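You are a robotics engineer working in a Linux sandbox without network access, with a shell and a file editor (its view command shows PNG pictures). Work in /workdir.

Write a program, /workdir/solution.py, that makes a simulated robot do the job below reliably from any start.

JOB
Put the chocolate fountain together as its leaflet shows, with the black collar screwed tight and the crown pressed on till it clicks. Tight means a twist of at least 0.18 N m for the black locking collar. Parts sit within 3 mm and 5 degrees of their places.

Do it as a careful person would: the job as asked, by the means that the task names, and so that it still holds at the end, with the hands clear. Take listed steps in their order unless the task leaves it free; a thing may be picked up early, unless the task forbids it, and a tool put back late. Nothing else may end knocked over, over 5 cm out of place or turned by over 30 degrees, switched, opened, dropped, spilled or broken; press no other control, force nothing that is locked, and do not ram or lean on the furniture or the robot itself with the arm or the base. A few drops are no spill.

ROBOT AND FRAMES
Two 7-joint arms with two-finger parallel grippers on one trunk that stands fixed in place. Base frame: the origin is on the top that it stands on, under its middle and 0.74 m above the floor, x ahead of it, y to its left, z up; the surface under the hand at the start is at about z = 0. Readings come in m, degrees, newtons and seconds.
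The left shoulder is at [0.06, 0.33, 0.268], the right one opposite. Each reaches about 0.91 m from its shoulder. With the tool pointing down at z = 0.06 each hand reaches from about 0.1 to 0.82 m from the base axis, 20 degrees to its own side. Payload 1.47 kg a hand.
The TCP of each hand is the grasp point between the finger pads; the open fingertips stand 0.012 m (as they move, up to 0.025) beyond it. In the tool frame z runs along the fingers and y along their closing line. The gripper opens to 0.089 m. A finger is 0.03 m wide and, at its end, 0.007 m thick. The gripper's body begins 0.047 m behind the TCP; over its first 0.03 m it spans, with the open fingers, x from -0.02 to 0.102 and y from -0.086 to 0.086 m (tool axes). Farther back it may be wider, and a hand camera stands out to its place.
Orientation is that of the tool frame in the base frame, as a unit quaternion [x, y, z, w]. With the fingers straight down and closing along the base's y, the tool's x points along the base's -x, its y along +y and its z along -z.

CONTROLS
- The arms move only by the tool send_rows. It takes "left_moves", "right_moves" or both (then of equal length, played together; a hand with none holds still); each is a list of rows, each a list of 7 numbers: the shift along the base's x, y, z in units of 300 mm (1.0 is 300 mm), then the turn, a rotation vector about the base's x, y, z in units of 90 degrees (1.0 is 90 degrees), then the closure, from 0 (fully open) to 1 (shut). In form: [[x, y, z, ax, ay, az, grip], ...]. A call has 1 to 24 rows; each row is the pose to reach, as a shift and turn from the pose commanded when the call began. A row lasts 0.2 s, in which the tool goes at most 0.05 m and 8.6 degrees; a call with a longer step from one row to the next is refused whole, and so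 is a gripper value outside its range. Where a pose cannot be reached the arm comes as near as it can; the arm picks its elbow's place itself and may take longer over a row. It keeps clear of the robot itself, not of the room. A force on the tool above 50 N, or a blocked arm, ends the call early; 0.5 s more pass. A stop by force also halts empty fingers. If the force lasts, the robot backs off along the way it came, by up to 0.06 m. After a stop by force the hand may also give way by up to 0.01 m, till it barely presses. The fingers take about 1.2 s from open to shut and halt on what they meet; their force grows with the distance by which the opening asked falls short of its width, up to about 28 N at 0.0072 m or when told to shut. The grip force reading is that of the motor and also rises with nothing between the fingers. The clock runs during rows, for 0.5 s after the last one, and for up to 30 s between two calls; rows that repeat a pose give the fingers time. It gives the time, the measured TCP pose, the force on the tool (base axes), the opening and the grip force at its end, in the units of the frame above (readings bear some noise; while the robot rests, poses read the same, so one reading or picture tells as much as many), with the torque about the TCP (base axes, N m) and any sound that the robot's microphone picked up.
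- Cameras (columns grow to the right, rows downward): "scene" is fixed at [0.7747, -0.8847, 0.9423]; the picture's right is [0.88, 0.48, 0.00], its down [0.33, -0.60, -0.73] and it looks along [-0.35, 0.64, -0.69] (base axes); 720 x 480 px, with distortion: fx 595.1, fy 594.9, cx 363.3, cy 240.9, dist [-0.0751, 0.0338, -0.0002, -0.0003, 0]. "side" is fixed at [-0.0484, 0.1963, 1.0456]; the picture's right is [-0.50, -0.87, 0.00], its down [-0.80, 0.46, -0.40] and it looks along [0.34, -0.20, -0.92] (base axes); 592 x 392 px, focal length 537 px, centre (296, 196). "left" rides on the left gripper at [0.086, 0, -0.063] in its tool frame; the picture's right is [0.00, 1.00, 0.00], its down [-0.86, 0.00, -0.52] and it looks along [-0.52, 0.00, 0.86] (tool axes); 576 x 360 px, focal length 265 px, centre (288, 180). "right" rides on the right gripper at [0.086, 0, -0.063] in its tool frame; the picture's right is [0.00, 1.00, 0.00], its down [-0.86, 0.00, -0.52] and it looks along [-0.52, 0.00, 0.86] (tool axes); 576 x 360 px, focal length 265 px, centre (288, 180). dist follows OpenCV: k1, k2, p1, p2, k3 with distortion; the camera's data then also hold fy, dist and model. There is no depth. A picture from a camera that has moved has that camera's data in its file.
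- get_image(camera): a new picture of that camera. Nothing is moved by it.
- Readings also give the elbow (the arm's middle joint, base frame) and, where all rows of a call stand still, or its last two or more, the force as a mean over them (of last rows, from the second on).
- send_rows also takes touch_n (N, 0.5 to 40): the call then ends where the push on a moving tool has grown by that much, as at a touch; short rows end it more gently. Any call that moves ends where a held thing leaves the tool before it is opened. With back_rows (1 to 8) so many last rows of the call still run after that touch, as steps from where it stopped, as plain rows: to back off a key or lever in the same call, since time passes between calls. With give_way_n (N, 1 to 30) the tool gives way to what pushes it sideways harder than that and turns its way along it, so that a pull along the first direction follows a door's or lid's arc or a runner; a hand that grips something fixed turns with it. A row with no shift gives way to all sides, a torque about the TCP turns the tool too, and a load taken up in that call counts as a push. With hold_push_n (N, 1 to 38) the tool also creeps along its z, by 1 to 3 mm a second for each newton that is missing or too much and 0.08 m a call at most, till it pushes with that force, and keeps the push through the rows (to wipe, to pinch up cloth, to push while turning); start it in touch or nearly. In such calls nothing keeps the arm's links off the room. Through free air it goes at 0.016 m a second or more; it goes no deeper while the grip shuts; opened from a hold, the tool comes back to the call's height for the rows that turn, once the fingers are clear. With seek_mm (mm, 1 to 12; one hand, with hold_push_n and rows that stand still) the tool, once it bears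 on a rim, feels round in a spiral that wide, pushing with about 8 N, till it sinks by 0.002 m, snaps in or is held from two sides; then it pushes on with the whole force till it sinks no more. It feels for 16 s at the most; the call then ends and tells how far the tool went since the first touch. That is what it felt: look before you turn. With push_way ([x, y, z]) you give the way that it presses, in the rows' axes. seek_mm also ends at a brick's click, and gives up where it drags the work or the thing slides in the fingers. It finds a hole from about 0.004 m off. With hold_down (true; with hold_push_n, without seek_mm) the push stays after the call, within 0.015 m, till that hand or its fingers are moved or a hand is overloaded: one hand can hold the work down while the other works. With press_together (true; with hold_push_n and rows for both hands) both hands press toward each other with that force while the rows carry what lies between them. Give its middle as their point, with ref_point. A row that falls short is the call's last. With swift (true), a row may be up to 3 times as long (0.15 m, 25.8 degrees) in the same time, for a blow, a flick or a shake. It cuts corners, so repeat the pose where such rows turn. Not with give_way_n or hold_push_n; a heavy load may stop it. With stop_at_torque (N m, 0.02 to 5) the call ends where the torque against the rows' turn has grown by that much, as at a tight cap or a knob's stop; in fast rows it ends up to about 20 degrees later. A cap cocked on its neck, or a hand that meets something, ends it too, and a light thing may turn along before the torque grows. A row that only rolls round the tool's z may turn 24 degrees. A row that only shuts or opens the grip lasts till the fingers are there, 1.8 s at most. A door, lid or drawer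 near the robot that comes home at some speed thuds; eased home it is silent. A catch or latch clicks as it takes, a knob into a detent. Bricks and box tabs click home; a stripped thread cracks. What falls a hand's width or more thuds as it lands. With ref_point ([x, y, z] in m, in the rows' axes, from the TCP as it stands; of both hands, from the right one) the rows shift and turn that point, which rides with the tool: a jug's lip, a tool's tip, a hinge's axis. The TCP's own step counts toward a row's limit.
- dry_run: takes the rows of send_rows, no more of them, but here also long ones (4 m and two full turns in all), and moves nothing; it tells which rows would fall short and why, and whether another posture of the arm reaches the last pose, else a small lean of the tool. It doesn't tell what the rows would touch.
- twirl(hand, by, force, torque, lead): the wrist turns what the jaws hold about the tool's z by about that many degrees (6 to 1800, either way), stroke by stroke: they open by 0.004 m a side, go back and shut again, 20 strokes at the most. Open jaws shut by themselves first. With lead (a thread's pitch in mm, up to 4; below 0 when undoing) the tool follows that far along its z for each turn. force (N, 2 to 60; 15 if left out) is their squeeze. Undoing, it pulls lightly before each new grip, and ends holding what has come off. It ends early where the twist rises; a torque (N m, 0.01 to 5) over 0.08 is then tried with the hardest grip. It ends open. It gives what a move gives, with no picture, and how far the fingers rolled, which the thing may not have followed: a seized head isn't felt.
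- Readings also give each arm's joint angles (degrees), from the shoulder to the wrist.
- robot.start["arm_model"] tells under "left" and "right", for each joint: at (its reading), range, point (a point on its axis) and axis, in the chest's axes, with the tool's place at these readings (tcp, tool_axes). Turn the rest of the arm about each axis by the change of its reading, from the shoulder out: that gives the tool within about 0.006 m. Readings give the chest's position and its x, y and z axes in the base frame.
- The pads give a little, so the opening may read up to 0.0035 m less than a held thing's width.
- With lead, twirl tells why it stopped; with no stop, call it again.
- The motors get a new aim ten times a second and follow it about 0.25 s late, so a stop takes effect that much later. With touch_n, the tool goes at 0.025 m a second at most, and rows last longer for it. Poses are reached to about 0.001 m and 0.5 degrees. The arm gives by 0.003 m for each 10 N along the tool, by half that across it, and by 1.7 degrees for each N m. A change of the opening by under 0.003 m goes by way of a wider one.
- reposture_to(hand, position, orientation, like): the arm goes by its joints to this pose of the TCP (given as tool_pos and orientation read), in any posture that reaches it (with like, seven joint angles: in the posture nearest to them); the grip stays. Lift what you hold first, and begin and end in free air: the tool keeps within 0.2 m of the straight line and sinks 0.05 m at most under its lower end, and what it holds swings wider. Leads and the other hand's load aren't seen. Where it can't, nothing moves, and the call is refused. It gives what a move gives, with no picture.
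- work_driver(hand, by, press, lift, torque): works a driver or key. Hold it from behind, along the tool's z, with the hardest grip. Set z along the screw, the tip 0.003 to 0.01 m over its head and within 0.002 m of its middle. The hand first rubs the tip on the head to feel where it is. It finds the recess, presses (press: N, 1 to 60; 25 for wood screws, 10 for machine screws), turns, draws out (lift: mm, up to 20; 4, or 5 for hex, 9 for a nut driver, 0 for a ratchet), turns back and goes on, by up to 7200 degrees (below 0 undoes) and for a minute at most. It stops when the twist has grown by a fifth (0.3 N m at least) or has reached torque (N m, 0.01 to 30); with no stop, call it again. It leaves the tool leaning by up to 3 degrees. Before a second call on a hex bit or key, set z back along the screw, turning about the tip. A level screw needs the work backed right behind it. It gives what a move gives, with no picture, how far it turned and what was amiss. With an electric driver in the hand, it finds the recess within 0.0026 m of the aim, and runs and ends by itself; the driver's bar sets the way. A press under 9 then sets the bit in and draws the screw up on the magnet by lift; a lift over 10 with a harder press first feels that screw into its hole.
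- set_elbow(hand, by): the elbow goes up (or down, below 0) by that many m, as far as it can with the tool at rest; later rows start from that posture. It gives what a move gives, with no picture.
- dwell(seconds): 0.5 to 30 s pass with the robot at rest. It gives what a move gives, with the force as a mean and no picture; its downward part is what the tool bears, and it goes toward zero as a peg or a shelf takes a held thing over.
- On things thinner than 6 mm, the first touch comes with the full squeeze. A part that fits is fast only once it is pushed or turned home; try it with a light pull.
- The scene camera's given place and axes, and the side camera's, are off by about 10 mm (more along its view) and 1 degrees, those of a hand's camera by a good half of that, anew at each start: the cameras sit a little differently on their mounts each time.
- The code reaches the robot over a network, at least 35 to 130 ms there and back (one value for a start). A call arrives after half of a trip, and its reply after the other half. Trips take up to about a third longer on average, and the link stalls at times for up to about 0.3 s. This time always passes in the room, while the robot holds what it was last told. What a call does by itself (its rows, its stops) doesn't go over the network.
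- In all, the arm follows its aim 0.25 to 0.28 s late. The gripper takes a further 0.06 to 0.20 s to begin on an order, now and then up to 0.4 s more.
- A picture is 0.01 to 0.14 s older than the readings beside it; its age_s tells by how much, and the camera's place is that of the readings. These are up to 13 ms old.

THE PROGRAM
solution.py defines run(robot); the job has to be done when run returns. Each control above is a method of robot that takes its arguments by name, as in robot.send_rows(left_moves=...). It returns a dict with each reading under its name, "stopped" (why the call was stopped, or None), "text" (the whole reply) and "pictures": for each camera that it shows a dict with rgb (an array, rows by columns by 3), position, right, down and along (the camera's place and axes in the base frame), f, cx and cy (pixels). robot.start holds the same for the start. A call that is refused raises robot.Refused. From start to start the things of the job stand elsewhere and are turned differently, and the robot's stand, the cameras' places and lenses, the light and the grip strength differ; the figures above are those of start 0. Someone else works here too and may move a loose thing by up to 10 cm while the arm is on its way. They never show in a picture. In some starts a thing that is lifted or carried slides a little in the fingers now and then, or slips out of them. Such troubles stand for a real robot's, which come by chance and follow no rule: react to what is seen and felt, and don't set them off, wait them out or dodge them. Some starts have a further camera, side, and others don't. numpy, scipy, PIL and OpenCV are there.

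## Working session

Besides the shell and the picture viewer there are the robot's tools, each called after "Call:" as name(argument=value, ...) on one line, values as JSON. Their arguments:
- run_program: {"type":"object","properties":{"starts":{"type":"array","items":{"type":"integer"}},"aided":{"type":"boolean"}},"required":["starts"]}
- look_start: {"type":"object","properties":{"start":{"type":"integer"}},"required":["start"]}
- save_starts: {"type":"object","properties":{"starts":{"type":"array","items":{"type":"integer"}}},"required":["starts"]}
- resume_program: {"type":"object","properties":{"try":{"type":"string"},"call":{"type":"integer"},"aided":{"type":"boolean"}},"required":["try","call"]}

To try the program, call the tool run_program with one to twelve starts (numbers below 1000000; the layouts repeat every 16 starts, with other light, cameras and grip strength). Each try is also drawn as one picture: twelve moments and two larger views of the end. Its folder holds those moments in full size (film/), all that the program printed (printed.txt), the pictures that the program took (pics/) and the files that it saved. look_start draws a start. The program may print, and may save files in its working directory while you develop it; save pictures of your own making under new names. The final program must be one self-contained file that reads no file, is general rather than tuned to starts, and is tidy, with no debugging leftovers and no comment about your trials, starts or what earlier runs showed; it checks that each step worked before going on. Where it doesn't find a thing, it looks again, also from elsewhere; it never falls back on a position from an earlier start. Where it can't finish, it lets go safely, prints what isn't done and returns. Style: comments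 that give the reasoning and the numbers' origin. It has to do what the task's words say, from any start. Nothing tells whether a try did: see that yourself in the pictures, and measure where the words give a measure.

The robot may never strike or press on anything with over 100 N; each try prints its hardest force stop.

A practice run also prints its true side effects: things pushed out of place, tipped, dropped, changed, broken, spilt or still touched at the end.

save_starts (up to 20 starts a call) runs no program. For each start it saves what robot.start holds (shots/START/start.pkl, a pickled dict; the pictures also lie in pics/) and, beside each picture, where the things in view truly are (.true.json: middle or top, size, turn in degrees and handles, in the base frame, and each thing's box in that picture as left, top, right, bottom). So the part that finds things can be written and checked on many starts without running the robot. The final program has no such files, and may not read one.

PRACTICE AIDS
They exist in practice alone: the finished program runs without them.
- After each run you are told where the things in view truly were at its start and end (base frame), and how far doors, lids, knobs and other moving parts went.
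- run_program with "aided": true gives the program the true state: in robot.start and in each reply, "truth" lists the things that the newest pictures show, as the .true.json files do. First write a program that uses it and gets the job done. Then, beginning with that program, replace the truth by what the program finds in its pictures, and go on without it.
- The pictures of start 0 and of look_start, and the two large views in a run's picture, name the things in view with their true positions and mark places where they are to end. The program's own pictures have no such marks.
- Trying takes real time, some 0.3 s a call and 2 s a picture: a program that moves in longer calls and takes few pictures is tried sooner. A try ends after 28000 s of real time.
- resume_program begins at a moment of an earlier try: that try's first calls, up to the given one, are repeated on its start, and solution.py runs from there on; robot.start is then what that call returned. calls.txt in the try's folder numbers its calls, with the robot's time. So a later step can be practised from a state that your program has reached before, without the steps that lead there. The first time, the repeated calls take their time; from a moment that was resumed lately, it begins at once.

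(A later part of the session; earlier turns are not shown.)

```bash
cd /workdir && cat src/a_head.py src/b_arm.py src/c_shape.py
```

```text
"""Assemble the chocolate fountain as its leaflet shows.

Order: sealing ring, basin, locking collar (screwed tight), auger, tower, large, medium and small
tier, crown (pressed till it clicks). All of them are round and go down one axis with about 0.6 mm
of play, so each is handled alike: find it by its outline, grip it, measure it in the fingers,
lower it by feel, and look that it sits. Lengths are in m and angles in degrees unless noted.
"""
import collections
import contextlib
import functools
import itertools
import time

import cv2
import numpy as np
from scipy import ndimage
from scipy.spatial import distance_matrix
from scipy.spatial.transform import Rotation

UP = np.array([0.0, 0.0, 1.0])
HANDS = ("right", "left")
OTHER = {"right": "left", "left": "right"}


class Trouble(Exception):
    """A step did not go as planned."""


class Blocked(Trouble):
    """A move was not made: no free way was found, or the robot refused it."""


# ---------------------------------------------------------------------------------- geometry

def unit(v):
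    return np.asarray(v, float) / np.linalg.norm(v, axis=-1, keepdims=True)


def turn(vector):
    """Rotation matrix of a rotation vector given in radians."""
    return Rotation.from_rotvec(vector).as_matrix()


def rot_z(angle):
    c, s = np.cos(np.radians(angle)), np.sin(np.radians(angle))
    o = np.zeros_like(c)
    return np.stack([c, -s, o, s, c, o, o, o, o + 1], -1).reshape(np.shape(angle) + (3, 3))


def rot_y(angle):
    c, s = np.cos(np.radians(angle)), np.sin(np.radians(angle))
    o = np.zeros_like(c)
    return np.stack([c, o, s, o, o + 1, o, -s, o, c], -1).reshape(np.shape(angle) + (3, 3))


def angle_between(a, b):
    return np.degrees(np.arctan2(np.linalg.norm(np.cross(a, b)), np.dot(a, b)))


def swing(a, b):
    """The smallest rotation that takes direction a to direction b."""
    normal = np.cross(a, b)
    if np.linalg.norm(normal) < 1e-9:
        normal = np.cross(a, [0.6, 0.8, 0.0])
    return turn(unit(normal) * np.radians(angle_between(a, b)))


class Pose:
    """A place p and axes R (as columns). A part's pose has p at its foot and z along its axis."""

    def __init__(self, p=(0, 0, 0), R=np.eye(3)):
        self.p, self.R = np.array(p, float), np.array(R, float)

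    def __mul__(self, other):
        return Pose(self.p + self.R @ other.p, self.R @ other.R)

    def inverse(self):
        return Pose(-self.p @ self.R, self.R.T)

    def to_world(self, points):
        return np.asarray(points) @ self.R.T + self.p

    def to_local(self, points):
        return (np.asarray(points) - self.p) @ self.R

    def moved(self, shift):
        return Pose(self.p + shift, self.R)

    def turned(self, rotation, about):
        return Pose(about + rotation @ (self.p - about), rotation @ self.R)

    @property
    def axis(self):
        return self.R[:, 2]


def around(part, tool):
    """A tool pose given in a round part's frame, turned about its axis in steps of 15 degrees."""
    return [part * Pose(R=rot_z(float(way))) * tool for way in range(0, 360, 15)]


def tool_axes(heading, lean=0.0):
    """Fingers down with the camera looking toward heading; lean swings the fingers that way too."""
    return rot_z(heading) @ rot_y(180.0 - lean)


# ------------------------------------------------------------------------------------- the arms
# The right arm as robot.start["arm_model"] gives it, turned back to all joints at zero: its axes
# run z, y, z, y, z, y, z. The left arm is its mirror image.

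SHOULDER = np.array([0.06, -0.33, 0.268])
UPPER_ARM = np.array([0.0525, 0.0, 0.293])
FOREARM = np.array([-0.0775, 0.0, 0.3425])
WRIST = np.array([-0.076, 0.0, 0.2468])
MIRROR = {"right": np.array([1.0, 1.0, 1.0]), "left": np.array([1.0, -1.0, 1.0])}
TOOL_AT_ZERO = np.diag([-1.0, -1.0, 1.0])
# Plans keep to elbow-up postures well inside the joints' ranges. There the arm cannot meet itself,
# so the robot has no reason to swap a planned posture for another one far away.
JOINT_LOW = np.array([-70.0, -70, -100, 30, -125, -70, -167])
JOINT_HIGH = np.array([150.0, 95, 100, 158, 125, 150, 167])

# The links' shells as capsules (from, to, radius; mm in each link's frame), as pictures show them.
LINK_SHELLS = (
    [((0, 0, 0), (0, 30, 0), 50)],
    [((0, 85, 0), (0, 80, 130), 46), ((0, 40, 140), (0, 0, 150), 47), ((0, 0, 190), (0, 0, 190), 47)],
    [((15, 0, 230), (52, 15, 293), 48), ((52, -20, 293), (52, -20, 293), 47)],
    [((0, -78, 0), (-77, -75, 107), 45), ((-77, -35, 112), (-77, 0, 117), 45),
     ((-77, 0, 150), (-77, 0, 177), 44)],
    [((0, 0, -130), (0, -10, -115), 44), ((0, -45, -85), (0, -62, -35), 33), ((0, -55, 0), (0, -20, 0), 42)],
    [((0, 10, 0), (-76, 0, 0), 48), ((-76, 0, 35), (-76, 0, 90), 48)],
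)
# The gripper's body, the box on its back, and the camera on its stalk (mm, tool frame).
HAND_SHELLS = [((0, -28, -69), (0, 28, -69), 26), ((0, -22, -95), (0, 22, -95), 33),
               ((0, -10, -130), (0, 10, -130), 41), ((-45, 0, -92), (-45, 0, -108), 21),
               ((45, 0, -117), (80, 0, -92), 9), ((94, 0, -83), (94, 0, -83), 21)]
FULL_GAP = 0.089
CAMERA_MOUNT = Pose((0.086, 0.0, -0.063), rot_y(-31.15) @ rot_z(90.0))


def balls(capsules):
    """Rows (x, y, z, radius) in m of balls strung along capsules given in mm."""
    rows = [[*centre, radius] for a, b, radius in capsules
            for centre in np.linspace(a, b, int(np.ceil(np.linalg.norm(np.subtract(a, b)) / radius)) + 1)]
    return np.array(rows) / 1000


LINK_BALLS = [balls(shells) for shells in LINK_SHELLS]
LINK_OF_BALL = np.concatenate([[i] * len(b) for i, b in enumerate(LINK_BALLS)])
LINK_RADII = np.concatenate(LINK_BALLS)[:, 3]


def fingertip(gap):
    """How far the fingertips stand beyond the TCP: they swing on links of 55 mm, 12 mm when open."""
    sideways = 0.0355 - (FULL_GAP - gap) / 2
    return 0.012 + np.sqrt(0.055 ** 2 - sideways ** 2) - 0.042


@functools.lru_cache(maxsize=64)
def hand_balls(gap):
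    """The gripper as balls in the tool frame, with the fingers this far apart."""
    tip, inner = 1000 * fingertip(gap), 500 * gap
    knuckle = (52 + 0.38 * 1000 * gap - 5, -38 - 0.3 * 1000 * gap)
    capsules = list(HAND_SHELLS)
    for side in (1, -1):
        for back, thick in ((3.5, 3.5), (9, 3.5), (17, 6), (27, 6), (37, 6)):
            y, x = side * (inner + thick), 16 - thick
            capsules.append(((-x, y, tip - back), (x, y, tip - back), thick))
        capsules.append(((0, side * (inner + 12), tip - 48), (0, side * knuckle[0], knuckle[1]), 12))
    return balls(capsules)


def link_frames(q):
    """Axes and origins of the right arm's seven links for joint angles q (any leading shape)."""
    q = np.asarray(q, float)
    axes = [rot_z(q[..., 0])]
    for j in range(1, 7):
        axes.append(axes[-1] @ (rot_y if j % 2 else rot_z)(q[..., j]))
    shoulder = np.broadcast_to(SHOULDER, q.shape[:-1] + (3,))
    elbow = shoulder + axes[2] @ UPPER_ARM
    wrist = elbow + axes[3] @ FOREARM
    return axes, [shoulder, shoulder, shoulder, elbow, wrist, wrist, wrist + axes[5] @ WRIST]


def mirrored(hand, p, R):
    m = MIRROR[hand]
    return p * m, R * m * m[:, None]


def forward(hand, q):
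    """Place and axes of the tool."""
    axes, origins = link_frames(q)
    return mirrored(hand, origins[6], axes[6] @ TOOL_AT_ZERO)


def arm_centres(hand, q):
    axes, origins = link_frames(q)
    return np.concatenate([origins[i][..., None, :] + b[:, :3] @ np.swapaxes(axes[i], -1, -2)
                           for i, b in enumerate(LINK_BALLS)], -2) * MIRROR[hand]


def joint_distance(a, b):
    """How far apart postures are, in degrees; the wrist's joints swing less and so count less."""
    return np.linalg.norm((a - b) * [1, 1, 1, 1, 0.7, 0.7, 0.4], axis=-1)


def postures(hand, tools):
    """Joint angles that put the tool at these poses, and which pose each set belongs to.

    There is a set for every 4 degrees of the last joint. That joint fixes the wrist point, whose
    distance from the shoulder fixes the elbow, and the forearm must stand square to the wrist's hinge.
    """
    which, q7 = (v.ravel() for v in np.meshgrid(np.arange(len(tools)), np.arange(-164.0, 165.0, 4.0)))
    p, R = mirrored(hand, np.array([t.p for t in tools])[which], np.array([t.R for t in tools])[which])
    R6 = R @ TOOL_AT_ZERO @ rot_z(-q7)
    reach, hinge = p - R6 @ WRIST - SHOULDER, R6[:, :, 1]
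    a, b = np.linalg.norm(UPPER_ARM), np.linalg.norm(FOREARM)
    found = []
    with np.errstate(invalid="ignore", divide="ignore"):
        bend = np.arccos(((reach ** 2).sum(1) - a * a - b * b) / (2 * a * b))
        q4 = np.degrees(bend + np.arctan2(UPPER_ARM[0], UPPER_ARM[2]) - np.arctan2(FOREARM[0], FOREARM[2]))
        in_forearm = rot_y(-q4) @ UPPER_ARM + FOREARM
        flat = reach - (reach * hinge).sum(1, keepdims=True) * hinge
        cosine = in_forearm[:, 2:] / np.linalg.norm(flat, axis=1, keepdims=True)
        for elbow_side in (1, -1):
            z = cosine * unit(flat) + elbow_side * np.sqrt(1 - cosine ** 2) * np.cross(hinge, unit(flat))
            x = (reach - in_forearm[:, 2:] * z) / in_forearm[:, :1]
            R4 = np.stack([x, np.cross(z, x), z], -1)
            R3, rest = R4 @ rot_y(-q4), np.swapaxes(R4, 1, 2) @ R6
            for s in (1, -1):
                q1, q2, q3, q5, q6 = np.degrees([
                    np.arctan2(s * R3[:, 1, 2], s * R3[:, 0, 2]), s * np.arccos(R3[:, 2, 2]),
                    np.arctan2(s * R3[:, 2, 1], -s * R3[:, 2, 0]),
                    np.arctan2(-rest[:, 0, 1], rest[:, 1, 1]), np.arctan2(-rest[:, 2, 0], rest[:, 2, 2])])
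                found.append(np.stack([q1, q2, q3, q4, q5, q6, q7], 1))
        found = np.concatenate(found)
        within = ((found > JOINT_LOW) & (found < JOINT_HIGH)).all(1)
    return found[within], np.tile(which, 4)[within]


def follow(hand, q, tool):
    """The postures on a straight way to this pose with the least joint motion, as rows are played.

    None if the way leaves the joints' ranges or crosses a singular posture.
    """
    p, R = mirrored(hand, tool.p, tool.R)
    p0, R0 = forward("right", q)
    twist = Rotation.from_matrix(R @ R0.T).as_rotvec()
    steps = int(max(np.linalg.norm(p - p0) / 0.012, np.linalg.norm(twist) / 0.08)) + 1
    way = [np.array(q, float)]
    for share in np.arange(1, steps + 1) / steps:
        q, aim = way[-1], turn(twist * share) @ R0
        for _ in range(2):
            axes, origins = link_frames(q)
            hinges = np.array([axes[j][:, 1 if j % 2 else 2] for j in range(7)])
            jacobian = np.hstack([np.cross(hinges, origins[6] - np.array(origins)), hinges]).T
            miss = np.r_[p0 + (p - p0) * share - origins[6],
                         Rotation.from_matrix(aim @ (axes[6] @ TOOL_AT_ZERO).T).as_rotvec()]
            q = q + np.degrees(np.linalg.pinv(jacobian) @ miss)
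        if np.abs(q - way[-1]).max() > 14 or (q < JOINT_LOW - 5).any() or (q > JOINT_HIGH + 3).any():
            return None
        way.append(q)
    return np.array(way)


# ------------------------------------------------------------------------------------ the parts

class Shape:
    """A round part, given by its section: corners (radius, height, trust) in mm, anticlockwise.

    Trust is how sharply the edge at that corner, and the flank after it, show in pictures.
    """
    CELL, PAD = 0.00025, 0.02

    def __init__(self, colour, corners):
        corners = np.array(corners, float)
        self.colour, self.section, self.trust = colour, corners[:, :2] / 1000, corners[:, 2]
        self.radius, self.height = self.section.max(0)
        self.flanks = np.roll(self.section, -1, 0) - self.section
        self.normals = unit(self.flanks[:, ::-1] * [1, -1])
        size = np.int32((np.array([self.height + self.PAD, self.radius]) + self.PAD) / self.CELL)
        solid = cv2.fillPoly(np.zeros(size, np.uint8),
                             [np.int32(np.round((self.section + [0, self.PAD]) / self.CELL))], 1)
        self.depth = (ndimage.distance_transform_edt(solid == 0)
                      - ndimage.distance_transform_edt(solid)) * self.CELL
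        self.middle = UP * self.height / 2
        self.cover, self.body = self.balls(), self.inner_points(60)

    def distance(self, points):
        """Signed distance from the part's surface, for points in its frame."""
        r = np.hypot(points[..., 0], points[..., 1]) / self.CELL
        z = (points[..., 2] + self.PAD) / self.CELL
        column, row = np.minimum(r, self.depth.shape[1] - 1), np.clip(z, 0, self.depth.shape[0] - 1)
        near = self.depth[np.int32(row + 0.49), np.int32(column + 0.49)]
        beyond = np.hypot(r - column, z - row) * self.CELL
        return np.where(beyond > 0, np.hypot(beyond + self.PAD, np.sqrt(np.abs(near ** 2 - self.PAD ** 2))), near)

    def hides(self, points, eye):
        """Which points (in the part's frame) its body hides from the eye."""
        ways = unit(eye - points)
        nearest = ((self.middle - points) * ways).sum(1)
        span = np.hypot(self.radius, self.height / 2)
        hidden = np.linalg.norm(points + nearest[:, None] * ways - self.middle, axis=1) < span
        first = np.maximum(nearest[hidden] - span, 0.001)
        last = np.clip(nearest[hidden] + span, first, np.linalg.norm(eye - points[hidden], axis=1))
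        along = np.linspace(first, last, int(span / 0.001) + 10, axis=1)[..., None]
        hidden[hidden] = self.distance(points[hidden, None] + along * ways[hidden, None]).min(1) < -0.0006
        return hidden

    def edges(self, eye, spacing):
        """Points, tangents and trust of the sharp rims and the outline that the eye sees."""
        found = []
        bearing, away = np.arctan2(eye[1], eye[0]), np.hypot(eye[0], eye[1]) + 1e-9
        for i in np.flatnonzero(self.trust):
            (r, z), before, normal, flank = self.section[i], self.normals[i - 1], self.normals[i], self.flanks[i]
            if r > 0 and before[0] * normal[1] - before[1] * normal[0] > 0:
                phi = np.linspace(0, 2 * np.pi, int(2 * np.pi * r / spacing) + 6, endpoint=False)
                sight = np.stack([away * np.cos(phi - bearing) - r, np.full_like(phi, eye[2] - z)], 1)
                facing = (sight @ before > 0).astype(int) + (sight @ normal > 0)
                phi = phi[(facing == 1) | ((facing == 2) & (before @ normal < 0.5))]
                c, s = np.cos(phi), np.sin(phi)
                found.append(np.stack([r * c, r * s, z + 0 * c, -s, c, 0 * c, i + 0 * c], 1))
            grazing = normal[0] * r - normal[1] * (eye[2] - z)
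            if r > 0 and normal[0] > 0 and abs(grazing) < normal[0] * away:
                count = int(np.linalg.norm(flank) / spacing) + 1
                rz = self.section[i] + (np.arange(count)[:, None] + 0.5) / count * flank
                for phi in bearing + np.array([1, -1]) * np.arccos(grazing / (normal[0] * away)):
                    spread = np.array([[np.cos(phi), np.sin(phi), 0], UP])
                    found.append(np.hstack([rz @ spread, np.tile([*unit(flank) @ spread, i], (count, 1))]))
        found = np.concatenate(found)
        found = found[~self.hides(found[:, :3], eye)]
        return found[:, :3], found[:, 3:6], self.trust[found[:, 6].astype(int)]

    def balls(self):
        """Balls (x, y, z, radius) that cover the part, to carry it clear of other things."""
        rows = []
        for (r, z), flank in zip(self.section, self.flanks):
            for share in np.arange(0, 1, 0.02 / np.linalg.norm(flank)):
                r1, z1 = np.array([r, z]) + share * flank
                phi = np.linspace(0, 2 * np.pi, int(r1 / 0.004) + 1, endpoint=False)
                rows += [(r1 * np.cos(a), r1 * np.sin(a), z1, 0.003) for a in phi]
        rows = np.array(rows)
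        return rows[np.unique(np.round(rows[:, :3] / 0.018), axis=0, return_index=True)[1]]

    def inner_points(self, count):
        """Points spread evenly through the part's material: from any side they show its colour."""
        row, column = np.nonzero(self.depth < -0.0008)
        share = np.cumsum(column + 1.0) / np.sum(column + 1.0)
        chosen = np.searchsorted(share, (np.arange(count) + 0.5) / count)
        r, phi = column[chosen] * self.CELL, 2.4 * np.arange(count)  # 2.4 radians: the golden angle
        return np.stack([r * np.cos(phi), r * np.sin(phi), row[chosen] * self.CELL - self.PAD], 1)

    def resting(self, tilt, heading):
        """Its pose when it rests on z = 0, tilted toward this heading, with its middle over the origin."""
        R = rot_z(float(heading)) @ rot_y(float(tilt))
        lowest = (self.section[:, 1] * R[2, 2] - self.section[:, 0] * abs(R[2, 0])).min()
        return Pose(-(R @ self.middle) * [1, 1, 0] - UP * lowest, R)


def tier(skirt, bore, height):
    """A dome with a neck of 12 mm on top, whose wall is 3.9 mm thick."""
    neck, rise = bore + 3.9, height - 12
    dome = [(neck + (skirt - neck) * r, rise * z) for r, z in ((1, 0), (0.93, 0.32), (0.71, 0.66), (0.35, 0.92))]
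    return Shape("steel", [(*corner, 0.3) for corner in dome]
                 + [(neck, rise, 0.5), (neck, height, 0.7), (bore, height, 1), (bore, rise - 2, 0)]
                 + [(r - 2.5, max(z - 2, 0), 0) for r, z in dome[::-1]])


# The sections were measured in close pictures of the parts, to about 0.3 mm.
SHAPES = {
    "base": Shape("brown", [(0, 4, 0), (70, 4, 0), (70, 9, 0.3), (70, 58, 0.5), (68.3, 64, 0.5), (62, 68, 0.5),
                            (30, 75, 0.2), (11.1, 75, 1), (11.1, 98, 0.5), (9.5, 99, 0), (3.7, 99, 1),
                            (3.7, 119, 0.5), (0, 119, 0)]),
    "ring": Shape("red", [(11.7, 0, 0.5), (20.9, 0, 1), (20.9, 6, 1), (11.7, 6, 0.5)]),
    "basin": Shape("steel", [(11.6, 0, 0.3), (55, 0, 0), (72, 9, 0), (82, 22, 0), (85, 30, 0), (88.1, 31, 0.7),
                             (88.1, 32.6, 1), (83.6, 32.6, 0.5), (79, 23, 0), (69, 11, 0), (53, 3, 0), (11.6, 3, 1)]),
    "collar": Shape("black", [(11.5, 0, 0.3), (17.6, 0, 1), (17.6, 15, 1), (11.5, 15, 0.5)]),
    "auger": Shape("cream", [(0, 0, 0), (12, 0, 1), (12, 21, 0.7), (4.8, 21, 0.7), (4.8, 128, 1), (0, 128, 0)]),
    "tower": Shape("steel", [(19, 0, 0.7), (23.5, 0, 1), (23.5, 44, 0.5), (20.8, 44, 1), (20.8, 83, 0.5),
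                             (18.2, 83, 1), (18.2, 119, 0.5), (15.6, 119, 1), (15.6, 150, 1), (13, 150, 1),
                             (13, 22, 0), (19, 18, 0)]),
    "large tier": tier(63, 21.4, 31),
    "medium tier": tier(51.5, 18.8, 30),
    "small tier": tier(39.5, 16.3, 28),
    "crown": Shape("dark", [(16.3, 0, 0.3), (20.3, 0, 0.7), (20.3, 12, 0.7), (26.9, 24, 1), (24.5, 24, 0),
                            (20.5, 15, 0), (16.3, 15, 0.3)]),
}
# What the arms keep clear of: the auger with its flights, and the base with its knob on any side.
BULKS = dict(SHAPES, auger=Shape("cream", [(0, 0, 0), (12, 0, 0), (12, 128, 0), (0, 128, 0)]),
             base=Shape("brown", [(0, 0, 0), (82, 0, 0), (82, 48, 0), (70, 50, 0), (68, 64, 0), (30, 74.5, 0),
                                  (11, 74.5, 0), (11, 99, 0), (4, 99, 0), (4, 119, 0), (0, 119, 0)]))
```

```bash
cd /workdir && cat src/d_vision.py src/e_room.py
```

```text
# --------------------------------------------------------------------------------------- seeing

# Colours as (log red/green, log blue/green, mean log level): their middles and spreads under the
# room's lights. Steel mirrors what is round it, so it spreads the most.
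COLOURS = {"teal": ((-0.44, 0.07, 4.5), (0.08, 0.06, 0.5)), "red": ((1.15, -0.08, 4.25), (0.22, 0.09, 0.4)),
           "steel": ((-0.01, -0.03, 4.85), (0.07, 0.055, 0.5)), "cream": ((0.03, -0.11, 4.95), (0.05, 0.05, 0.4)),
           "black": ((0.04, -0.03, 2.7), (0.08, 0.08, 0.4)), "dark": ((0.36, -0.12, 3.0), (0.18, 0.11, 0.36)),
           "brown": ((0.5, -0.22, 3.95), (0.11, 0.11, 0.35))}
# Pieces of a finger's outline (mm; across, outward from the pad, beyond the tip).
FINGER_EDGES = (((-15.5, 0.4, -28), (-15.5, 0.4, -5)), ((-11, 0.75, 0), (11, 0.75, 0)),
                ((14.5, 3, -1.1), (14.5, 7, -1.1)), ((15, 7.3, -11), (15, 7.3, -3)))
# A hand camera's stated pose is steady to 0.15 mm and 0.04 degrees, its mount off by 6 mm and 0.6.
VIEW_NOISE = np.array([0.00015] * 3 + [0.0007] * 3)
MOUNT_ERROR = np.array([0.006] * 3 + [0.01] * 3)
# A part's match is 0.45 to 0.85 where it is; look-alikes reach 0.48.
LIKELY, CERTAIN = 0.42, 0.54
# The ways a part may be off, as columns of shift (m) and tilt (radians) about its middle.
ANY_WAY = np.diag([0.004] * 3 + [0.15] * 3)
LEVEL_SHIFT = ANY_WAY[:, :2]


class View:
    """A hand camera's picture. mounts[hand] is where that camera truly sits, from its stated pose."""

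    def __init__(self, picture, hand, gap, robot_balls, mounts):
        self.rgb, self.hand, self.gap, self.mounts = picture["rgb"], hand, gap, mounts
        u, _, vt = np.linalg.svd(np.stack([picture["right"], picture["down"], picture["along"]], 1))
        self.stated = Pose(picture["position"], u @ vt)
        self.tool = self.stated * CAMERA_MOUNT.inverse()
        # The stated centre counts from the picture's corner, OpenCV from the first pixel's middle.
        self.focal, self.centre = picture["f"], np.array([picture["cx"], picture["cy"]]) - 0.5
        self.robot_balls = robot_balls
        # Dividing by the brightness round about lifts the dark parts' edges, which are sharp but faint.
        smooth = cv2.GaussianBlur(np.float32(self.rgb), (0, 0), 0.6)
        light = np.sqrt(cv2.GaussianBlur(smooth.mean(2), (0, 0), 4) / 64 + 0.08)[..., None]
        self.slopes = [cv2.Sobel(smooth, -1, 1 - k, k, scale=1 / 8) / light for k in (0, 1)]
        red, green, blue = np.moveaxis(np.log(cv2.GaussianBlur(smooth, (0, 0), 0.8) + 10), -1, 0)
        self.tints = np.stack([red - green, blue - green, (red + green + blue) / 3], -1)
        self.refresh()

    def refresh(self):
        """Take up the newest calibration, and note how far each pixel sees before it meets the robot."""
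        self.eye = self.stated * self.mounts[self.hand]
        rays, centres = unit(self.rays(4)), self.eye.to_local(self.robot_balls[:, :3])
        along = np.float32(rays) @ np.float32(centres.T)
        meets = along > np.sqrt(np.abs((centres ** 2).sum(1) - self.robot_balls[:, 3] ** 2))
        self.free = np.float32(np.where(meets, along, 9).min(-1) * rays[..., 2]).repeat(4, 0).repeat(4, 1)
        tip, inner = fingertip(self.gap), self.gap / 2
        for side, (thick, end) in itertools.product((1, -1), ((0.008, tip), (0.011, tip - 0.011), (0.03, tip - 0.05))):
            box = itertools.product((-0.017, 0.017), side * np.array([inner - 0.0004, inner + thick + 0.001]),
                                    (end + 0.001, -0.047))
            corners = self.project(self.tool.to_world(list(box)))[0]
            cv2.fillConvexPoly(self.free, cv2.convexHull(np.int32(np.round(corners))), 0)
        self.free[[0, 1, -2, -1]] = self.free[:, [0, 1, -2, -1]] = 0

    def project(self, points):
        local = self.eye.to_local(points)
        depth = local[..., 2]
        return local[..., :2] / np.maximum(depth, 0.01)[..., None] * self.focal + self.centre, depth

    def rays(self, every):
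        """The rays through the middles of squares of so many pixels, in the camera's frame."""
        row, column = np.indices(np.array(self.rgb.shape[:2]) // every) * every + (every - 1) / 2
        return np.dstack([column - self.centre[0], row - self.centre[1], 0 * row + self.focal])

    def table_spots(self):
        """For each pixel, x and y of the spot where it looks at z = 0."""
        rays = self.rays(1) @ self.eye.R.T
        return self.eye.p[:2] + rays[..., :2] * self.eye.p[2] / np.maximum(-rays[..., 2:], 1e-3)

    def pixels_of(self, points):
        """Rows and columns of these points, and which of them are in view."""
        pixels, depth = self.project(points)
        column, row = np.moveaxis(np.int32(np.clip(pixels + 0.5, 0, np.array(self.free.shape[::-1]) - 1)), -1, 0)
        return (row, column), (self.free[row, column] > depth) & (depth > 0.02)

    def sees(self, points, others=()):
        """Which points are in view; others are (name, pose) of parts that may hide them."""
        seen = self.pixels_of(points)[1]
        for name, pose in others:
            seen[seen] = ~SHAPES[name].hides(pose.to_local(points[seen]), pose.to_local(self.eye.p))
        return seen

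    def likeness(self, pixels, colour):
        """How like this colour the pixels are, 0 to 1; it halves at 2.5 times the colour's spread."""
        middle, spread = np.float32(COLOURS[colour])
        return 1 / (1 + (((self.tints[pixels] - middle) / (2.5 * spread)) ** 2).sum(-1) ** 2)

    def contrast(self, pixels, normals):
        """The change of colour per pixel across edges with these normals, less half that along them."""
        gx, gy = (cv2.remap(s, np.float32(pixels), None, cv2.INTER_LINEAR) for s in self.slopes)
        nx, ny = np.float32(normals.T)[:, :, None, None]
        across, along = gx * nx + gy * ny, gy * nx - gx * ny
        return np.maximum(np.sqrt((across ** 2).sum(-1)) - 0.5 * np.sqrt((along ** 2).sum(-1)), 0)


class Trace:
    """Edges of a model as one view should show them."""
    FAINT = 5.0  # contrast at which an edge counts half; grain and soft shadows stay under it

    def __init__(self, view, points, tangents, trust):
        self.view, self.points, self.trust = view, points, trust
        self.pixels, self.depth = view.project(points)
        ahead = view.project(points + 1e-4 * tangents)[0] - self.pixels + 1e-12
        self.normals = unit(ahead)[:, ::-1] * [1, -1]

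    @classmethod
    def of_part(cls, view, name, pose, others=(), every=2.0):
        """One point for so many pixels of edge."""
        shape, eye = SHAPES[name], pose.to_local(view.eye.p)
        points, tangents, trust = shape.edges(eye, every * np.linalg.norm(eye - shape.middle) / view.focal)
        points, tangents = pose.to_world(points), tangents @ pose.R.T
        keep = view.sees(points, others)
        return cls(view, points[keep], tangents[keep], trust[keep])

    @classmethod
    def of_fingers(cls, view):
        """The straight edges of the open fingers' outline."""
        tip, inner = fingertip(view.gap), view.gap / 2
        points, tangents = [], []
        for side, (a, b) in itertools.product((1, -1), FINGER_EDGES):
            a, b = ((np.array(end) / 1000 + [0, inner, tip]) * [1, side, 1] for end in (a, b))
            points += list(np.linspace(a, b, 10))
            tangents += [unit(b - a)] * 10
        return cls(view, view.tool.to_world(points), np.array(tangents) @ view.tool.R.T, np.ones(len(points)))

    def support(self, shifts):
        """For each shift of the model, the trust of the points that then lie on an edge."""
        if not len(self.points):
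            return np.zeros(len(shifts))
        contrasts = (self.view.contrast(self.view.project(self.points[:, None] + some)[0], self.normals)
                     for some in np.split(shifts, range(300, len(shifts), 300)))
        return np.concatenate([self.trust @ (c / (c + self.FAINT)) for c in contrasts])

    def misses(self, reach):
        """How far (pixels, along the normal) the best edge within reach lies, and its strength (0 to 1)."""
        steps = np.arange(-reach - 0.5, reach + 0.6, 0.5)
        contrast = self.view.contrast(self.pixels[:, None] + steps[:, None] * self.normals[:, None], self.normals)
        before, here, after = contrast[:, :-2], contrast[:, 1:-1], contrast[:, 2:]
        strength = np.where((here > before) & (here >= after), here / (here + self.FAINT), 0)
        best = np.arange(len(here)), np.argmax(strength ** 2 * np.exp(-(steps[1:-1] / reach) ** 2), 1)
        vertex = (after - before)[best] / (4 * (2 * here - before - after)[best] + 1e-6)
        return steps[1:-1][best[1]] + np.clip(vertex, -0.25, 0.25), strength[best]

    def rates(self):
        """Pixels along the normal for each m that a point moves, in base axes."""
        slant = ((self.pixels - self.view.centre) * self.normals).sum(1, keepdims=True)
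        return np.hstack([self.normals * self.view.focal, -slant]) / self.depth[:, None] @ self.view.eye.R.T


def grid(reach, step, heights=(0.0,)):
    """Level shifts within a disc, at each of the heights."""
    line = np.arange(-int(reach / step), int(reach / step) + 1) * step
    return np.array([s for s in itertools.product(line, line, heights) if np.hypot(s[0], s[1]) <= reach + 1e-9])


def agreement(views, name, pose, others=(), shifts=np.zeros((1, 3)), every=2.0):
    """For each shift of a part, the share of its edges that the pictures bear out."""
    traces = [Trace.of_part(view, name, pose, others, every) for view in views]
    # The added trust keeps a few lucky points of a part that is barely in view from counting.
    return sum(t.support(shifts) for t in traces) / (sum(t.trust.sum() for t in traces) + 16 / every)


def match(views, name, pose, others=()):
    """How well the pictures show this part at this pose, by its edges and its colour, 0 to 1."""
    if name == "tower":  # its flanks mirror the table, so its colour tells little
        return 0.9 * agreement(views, name, pose, others)[0]
    body = pose.to_world(SHAPES[name].body)
    likeness = np.concatenate([view.likeness(view.pixels_of(body)[0], SHAPES[name].colour)[view.sees(body, others)]
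                               for view in views])
    return agreement(views, name, pose, others)[0] * np.sqrt(likeness.sum() / (len(likeness) + 1))


def adjust(views, poses, doubt, others=(), calibrate=False, reaches=(3, 3, 2, 2, 1.5)):
    """Least squares of the parts' poses (a dict by name) on the views' edges; returns the new poses.

    With calibrate, the cameras' mounts are fitted too, held by the edges of the open fingers.
    """
    poses, free = dict(poses), doubt.shape[1]
    ends = np.cumsum([0] + [free] * len(poses) + [6] * (len(HANDS) + len(views)))
    columns = {key: slice(a, b) for key, a, b in zip([*poses, *HANDS, *views], ends, ends[1:])}
    so_far = np.zeros(ends[-1])
    for reach in reaches:
        normal, pull = np.eye(ends[-1]), -so_far.copy()
        for view, name in itertools.product(views, list(poses) + ["fingers"] * calibrate):
            if name == "fingers":
                trace = Trace.of_fingers(view)
            else:
                trace = Trace.of_part(view, name, poses[name],
                                      list(others) + [item for item in poses.items() if item[0] != name])
            if not len(trace.points):
                continue
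            miss, strength = trace.misses(reach)
            rates, rows = trace.rates(), np.zeros((len(miss), ends[-1]))
            by_eye = -np.hstack([rates @ view.eye.R, np.cross(trace.points - view.eye.p, rates) @ view.eye.R])
            rows[:, columns[view.hand]] = by_eye * MOUNT_ERROR * calibrate
            if name != "fingers":
                lever = trace.points - poses[name].to_world(SHAPES[name].middle)
                rows[:, columns[name]] = np.hstack([rates, np.cross(lever, rates)]) @ doubt
                rows[:, columns[view]] = by_eye * VIEW_NOISE
            weight = trace.trust * strength ** 2 / (1 + (2.5 * miss / reach) ** 2)
            normal += rows.T @ (rows * weight[:, None])
            pull += rows.T @ (weight * miss)
        step = np.linalg.solve(normal, pull)
        for name, pose in poses.items():
            so_far[columns[name]] += step[columns[name]]
            change = doubt @ step[columns[name]]
            poses[name] = pose.turned(turn(change[3:]), pose.to_world(SHAPES[name].middle)).moved(change[:3])
        if calibrate:
            for hand in HANDS:
                change = step[columns[hand]] * MOUNT_ERROR
                views[0].mounts[hand] *= Pose(change[:3], turn(change[3:]))
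            for view in views:
                view.refresh()
    return poses


def fit(views, name, guesses, shifts, doubt, others=()):
    """The pose that suits the pictures best: the best of these guesses and shifts, then adjusted."""
    scores = np.array([agreement(views, name, guess, others, shifts, every=4.0) for guess in guesses])
    best, shift = np.unravel_index(scores.argmax(), scores.shape)
    return adjust(views, {name: guesses[best].moved(shifts[shift])}, doubt, others, reaches=(4, 3, 2, 2, 1.5))[name]


def find_fingers(views):
    """Set the mount of these views' camera roughly, by where its open fingers show."""
    shifts = grid(0.013, 0.0007, np.arange(-0.012, 0.0121, 0.0015))
    support = sum(Trace.of_fingers(view).support(shifts @ view.eye.R.T) for view in views)
    views[0].mounts[views[0].hand] *= Pose(-shifts[support.argmax()])
    for view in views:
        view.refresh()
    adjust(views, {}, LEVEL_SHIFT, calibrate=True)


class ColourMap:
    """Where the views show a colour, in slices over the ground (a grid of points).

    Pixels that look past the ground, at the robot's feet or at the masked clouds of points don't count.
    """
    CELL, SLICE = 0.004, 0.008

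    def __init__(self, views, colour, ground, masked=()):
        self.views, self.colour, self.ground, self.slices = views, colour, ground, {}
        self.masks = []
        for view in views:
            spots = view.table_spots()
            mask = np.uint8(((spots > ground[3, 3, :2]) & (spots < ground[-4, -4, :2])).all(-1))
            for cloud in list(masked) + FLANGES:
                pixels, depth = view.project(cloud)
                if depth.max() > 0.02:
                    hull = cv2.convexHull(np.int32(pixels[depth > 0.02]))
                    cv2.polylines(cv2.fillConvexPoly(mask, hull, 0), [hull], True, 0, 5)
            self.masks.append(mask)

    @classmethod
    def area(cls, low, high):
        """Points at z = 0 that fill a rectangle."""
        x, y = np.meshgrid(*(np.arange(a, b, cls.CELL) for a, b in zip(low, high)), indexing="ij")
        return np.stack([x, y, 0 * x], -1)

    def at(self, height):
        level = int(round(height / self.SLICE))
        if level not in self.slices:
            total, count = 0.0, 0.4  # a point that only one view sees counts less
            for view, mask in zip(self.views, self.masks):
                pixels, seen = view.pixels_of(self.ground + UP * level * self.SLICE)
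                seen = seen * mask[pixels]
                total, count = total + seen * view.likeness(pixels, self.colour), count + seen
            self.slices[level] = np.float32(total / count)
        return self.slices[level]

    def places(self, name, attitudes, count):
        """The poses, among these attitudes all over the ground, at which a part covers most of the colour."""
        shape = SHAPES[name]
        scores = np.array([sum(cv2.warpAffine(self.at(z), np.array([[1, 0, -y / self.CELL], [0, 1, -x / self.CELL]]),
                                              self.ground.shape[1::-1])
                               for x, y, z in attitude.to_world(shape.body)) for attitude in attitudes])
        for _ in range(count):
            k, *cell = np.unravel_index(scores.argmax(), scores.shape)
            if scores.max() < 0.2 * len(shape.body):
                return
            place = self.ground[tuple(cell)]
            yield attitudes[k].moved(place)
            scores[:, np.linalg.norm((self.ground - place)[..., :2], axis=-1) < 0.025] = 0


def find_board(views):
    """The board's middle: where a rectangle of its size holds the most teal."""
    ground = ColourMap.area((0.0, -0.7), (0.75, 0.7))
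    teal = ColourMap(views, "teal", ground).at(BOARD_TOP)
    held = ndimage.uniform_filter(np.minimum(teal, 0.5), np.int32(2 * BOARD_HALF / ColourMap.CELL))
    if held.max() < 0.2:
        raise Trouble("the teal board is not in sight")
    return ground[np.unravel_index(held.argmax(), held.shape)][:2]


def best_views(views, name, pose, others, count, nearest=0.0):
    """The views that show the most of this part from close by, but not closer than nearest."""
    body = pose.to_world(SHAPES[name].body[::3])

    def worth(view):
        away = np.linalg.norm(view.eye.p - body.mean(0))
        return view.sees(body, others).sum() / (away + 3 * max(nearest - away, 0))
    return sorted(views, key=worth, reverse=True)[:count]


def edge_places(views, name, room, count):
    """The upright poses all over the table that the edges in the pictures bear out best, in tiles of 8 cm."""
    found, tile = [], grid(0.057, 0.002)
    tile = tile[np.abs(tile).max(1) <= 0.04]
    for middle in room.ground()[10::20, 10::20].reshape(-1, 3):
        places = (middle + tile)[room.is_open(middle + tile, SHAPES[name].radius)]
        if len(places):
            places[:, 2] = room.floor(places)
            near = best_views(views, name, Pose(middle), (), 3, nearest=0.3)
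            scores = agreement(near, name, Pose(middle), (), places - middle, every=8.0)
            found.append((scores.max(), Pose(places[scores.argmax()])))
    for _, pose in sorted(found, key=lambda item: -item[0])[:count]:
        yield pose


def variants(name, guess):
    """A guess at a loose part's pose, and the poses like it that fitting alone would not reach."""
    middle = guess.to_world(SHAPES[name].middle)
    if guess.axis[2] ** 2 < 0.5:  # it lies: it may point a little aside, or the other way
        return [guess.turned(rot_z(float(way + end)), middle) for way in (0, -4, 4, -8, 8) for end in (0, 180)]
    # It stands: on the table or on the board, and a low part may lean on the board's edge or a neighbour.
    level = guess.turned(swing(guess.axis, UP * np.sign(guess.axis[2])), middle)
    leans = [turn(rot_z(float(way))[0] * 0.25) for way in range(0, 360, 60) if SHAPES[name].height < 0.032]
    return ([guess] + [level.moved(UP * rise) for rise in (0, -BOARD_TOP, BOARD_TOP)]
            + [level.turned(lean, middle).moved(UP * rise) for lean in leans for rise in (-0.004, 0.004)])


def search(views, name, attitudes, room):
    """Where a part may rest on the table in one of these attitudes: (match, pose), the best first."""
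    shape, others, found = SHAPES[name], room.without(name), []
    # The known parts are masked, but a small one could have fallen into the basin or onto the base.
    masked = [pose.to_world(SHAPES[other].cover[:, :3]) for other, pose in others
              if other not in ("base", "basin") or shape.colour in ("steel", "cream")]
    places = list(ColourMap(views, shape.colour, room.ground(), masked + [room.leaflet()]).places(name, attitudes, 5))
    for guess in itertools.chain(places, edge_places(views, name, room, 3) if name == "tower" else ()):
        if any(SHAPES[other].distance(pose.to_local(guess.to_world(shape.body))).min() < -0.012 for other, pose in others):
            continue
        near = best_views(views, name, guess, others, 3)
        pose = fit(near, name, variants(name, guess), grid(0.01 + shape.height / 12, 0.002), ANY_WAY, others)
        found.append((match(views, name, pose, others), pose))
        if found[-1][0] > CERTAIN:
            break
    return sorted(found, key=lambda item: -item[0])


# ------------------------------------------------------------------------------------- the room

BOARD_HALF, BOARD_TOP = np.array([0.165, 0.4]), 0.009
# From the board's middle: the fridge stands 0.5 m to the left, the leaflet's foot 0.17 m ahead.
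FRIDGE_SIDE, LEAFLET_FOOT = 0.5, 0.17
TABLE_LOW, TABLE_HIGH = np.array([-0.42, -0.425]), np.array([0.37, 0.425])
# The camera mast between the arms, and the arms' feet, as capsules (from, to, radius).
STAND = [((0, 0, -0.05), (0, 0, 0.03), 0.052), ((0.02, 0, 0.07), (-0.09, 0, 0.07), 0.037),
         ((-0.01, 0, 0.07), (-0.2, 0, 0.8), 0.028)]
FEET = [((0.06, y, -0.05), (0.06, y, top), radius) for y in (-0.33, 0.33) for top, radius in ((0.22, 0.052), (-0.02, 0.072))]
FIXED_BALLS = balls([(np.multiply(a, 1000), np.multiply(b, 1000), 1000 * r - 5) for a, b, r in STAND + FEET[::2]])
FLANGES = [rot_z(np.arange(0.0, 360, 20)) @ [radius, 0, 0.005] + [x, y, 0]
           for x, y, radius in ((0.06, -0.33, 0.068), (0.06, 0.33, 0.068), (0, 0, 0.05))]
LINK_PADDING = 0.012  # the links' shells are known less well than the hand


def capsule_distance(points, capsules):
    distances = []
    for a, b, radius in capsules:
        way = np.subtract(b, a)
        along = np.clip((points - a) @ way / (way @ way), 0, 1)
        distances.append(np.linalg.norm(points - a - along[..., None] * way, axis=-1) - radius)
    return np.min(distances, 0)


def box_distance(beyond):
    """Signed distance from a box, given how far points lie beyond each pair of its faces."""
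    return np.linalg.norm(np.maximum(beyond, 0), axis=-1) + np.minimum(beyond.max(-1), 0)


class Room:
    """The board's middle and the poses of the parts that are not in a hand."""

    def __init__(self, board):
        self.board, self.parts = np.array(board, float), {}
        self.mounted = ["base"]  # the parts that make up the fountain so far, all on one axis
        self.unknown = 0.0  # up to this height things may stand that have not been found
        self.suspects = []  # (name, pose) of where a part that is being looked for might be

    def floor(self, points):
        """Height of the board or the table under these points."""
        return BOARD_TOP * (np.abs(points[..., :2] - self.board) < BOARD_HALF).all(-1)

    def is_open(self, points, margin):
        """Which points lie this far inside the table's free area, before the leaflet and clear of the robot."""
        low, high = self.board + TABLE_LOW + margin, self.board + [LEAFLET_FOOT + margin, TABLE_HIGH[1]] - margin
        return (((points[..., :2] > low) & (points[..., :2] < high)).all(-1)
                & (capsule_distance(points * [1, 1, 0], STAND + FEET) > margin - 0.005))

    def without(self, *names):
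        return [(name, pose) for name, pose in self.parts.items() if name not in names]

    def ground(self):
        """Points all over the table on which a part could rest, the fountain's top included."""
        ground = ColourMap.area(self.board + TABLE_LOW, self.board + TABLE_HIGH)
        ground[..., 2] = self.floor(ground)
        for name, reach, height in (("base", 0.06, 0.073), ("basin", 0.08, 0.003)):
            if name in self.parts:
                pose = self.parts[name]
                ground[np.linalg.norm((ground - pose.p)[..., :2], axis=-1) < reach, 2] = pose.p[2] + height
        return ground

    def leaflet(self):
        """Points over the leaflet's face."""
        return np.array([[*self.board + [LEAFLET_FOOT + 0.405 * z, y], z]
                         for y in np.linspace(-0.23, 0.23, 9) for z in np.linspace(0, 0.27, 6)])

    def distances(self, points, skip=()):
        """From each point to each obstacle in turn (first axis)."""
        x, y, z = np.moveaxis(points - [*self.board, 0], -1, 0)
        board = box_distance(np.stack([np.abs(x) - BOARD_HALF[0], np.abs(y) - BOARD_HALF[1], z - BOARD_TOP], -1))
        # The leaflet leans back by 22 degrees; it is 0.42 wide, 0.265 high and up to 0.03 off the middle.
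        leaflet = box_distance(np.stack([0.375 * z - 0.927 * (x - LEAFLET_FOOT), np.abs(y) - 0.24, z - 0.27], -1))
        found = [np.minimum(z - self.unknown, board), FRIDGE_SIDE - y, leaflet, capsule_distance(points, STAND),
                 np.minimum(0.42 - x, points[..., 0] + 0.2)]  # cupboards ahead, chairs behind
        return found + [BULKS[name].distance(pose.to_local(points)) for name, pose in self.without(*skip) + self.suspects]
```

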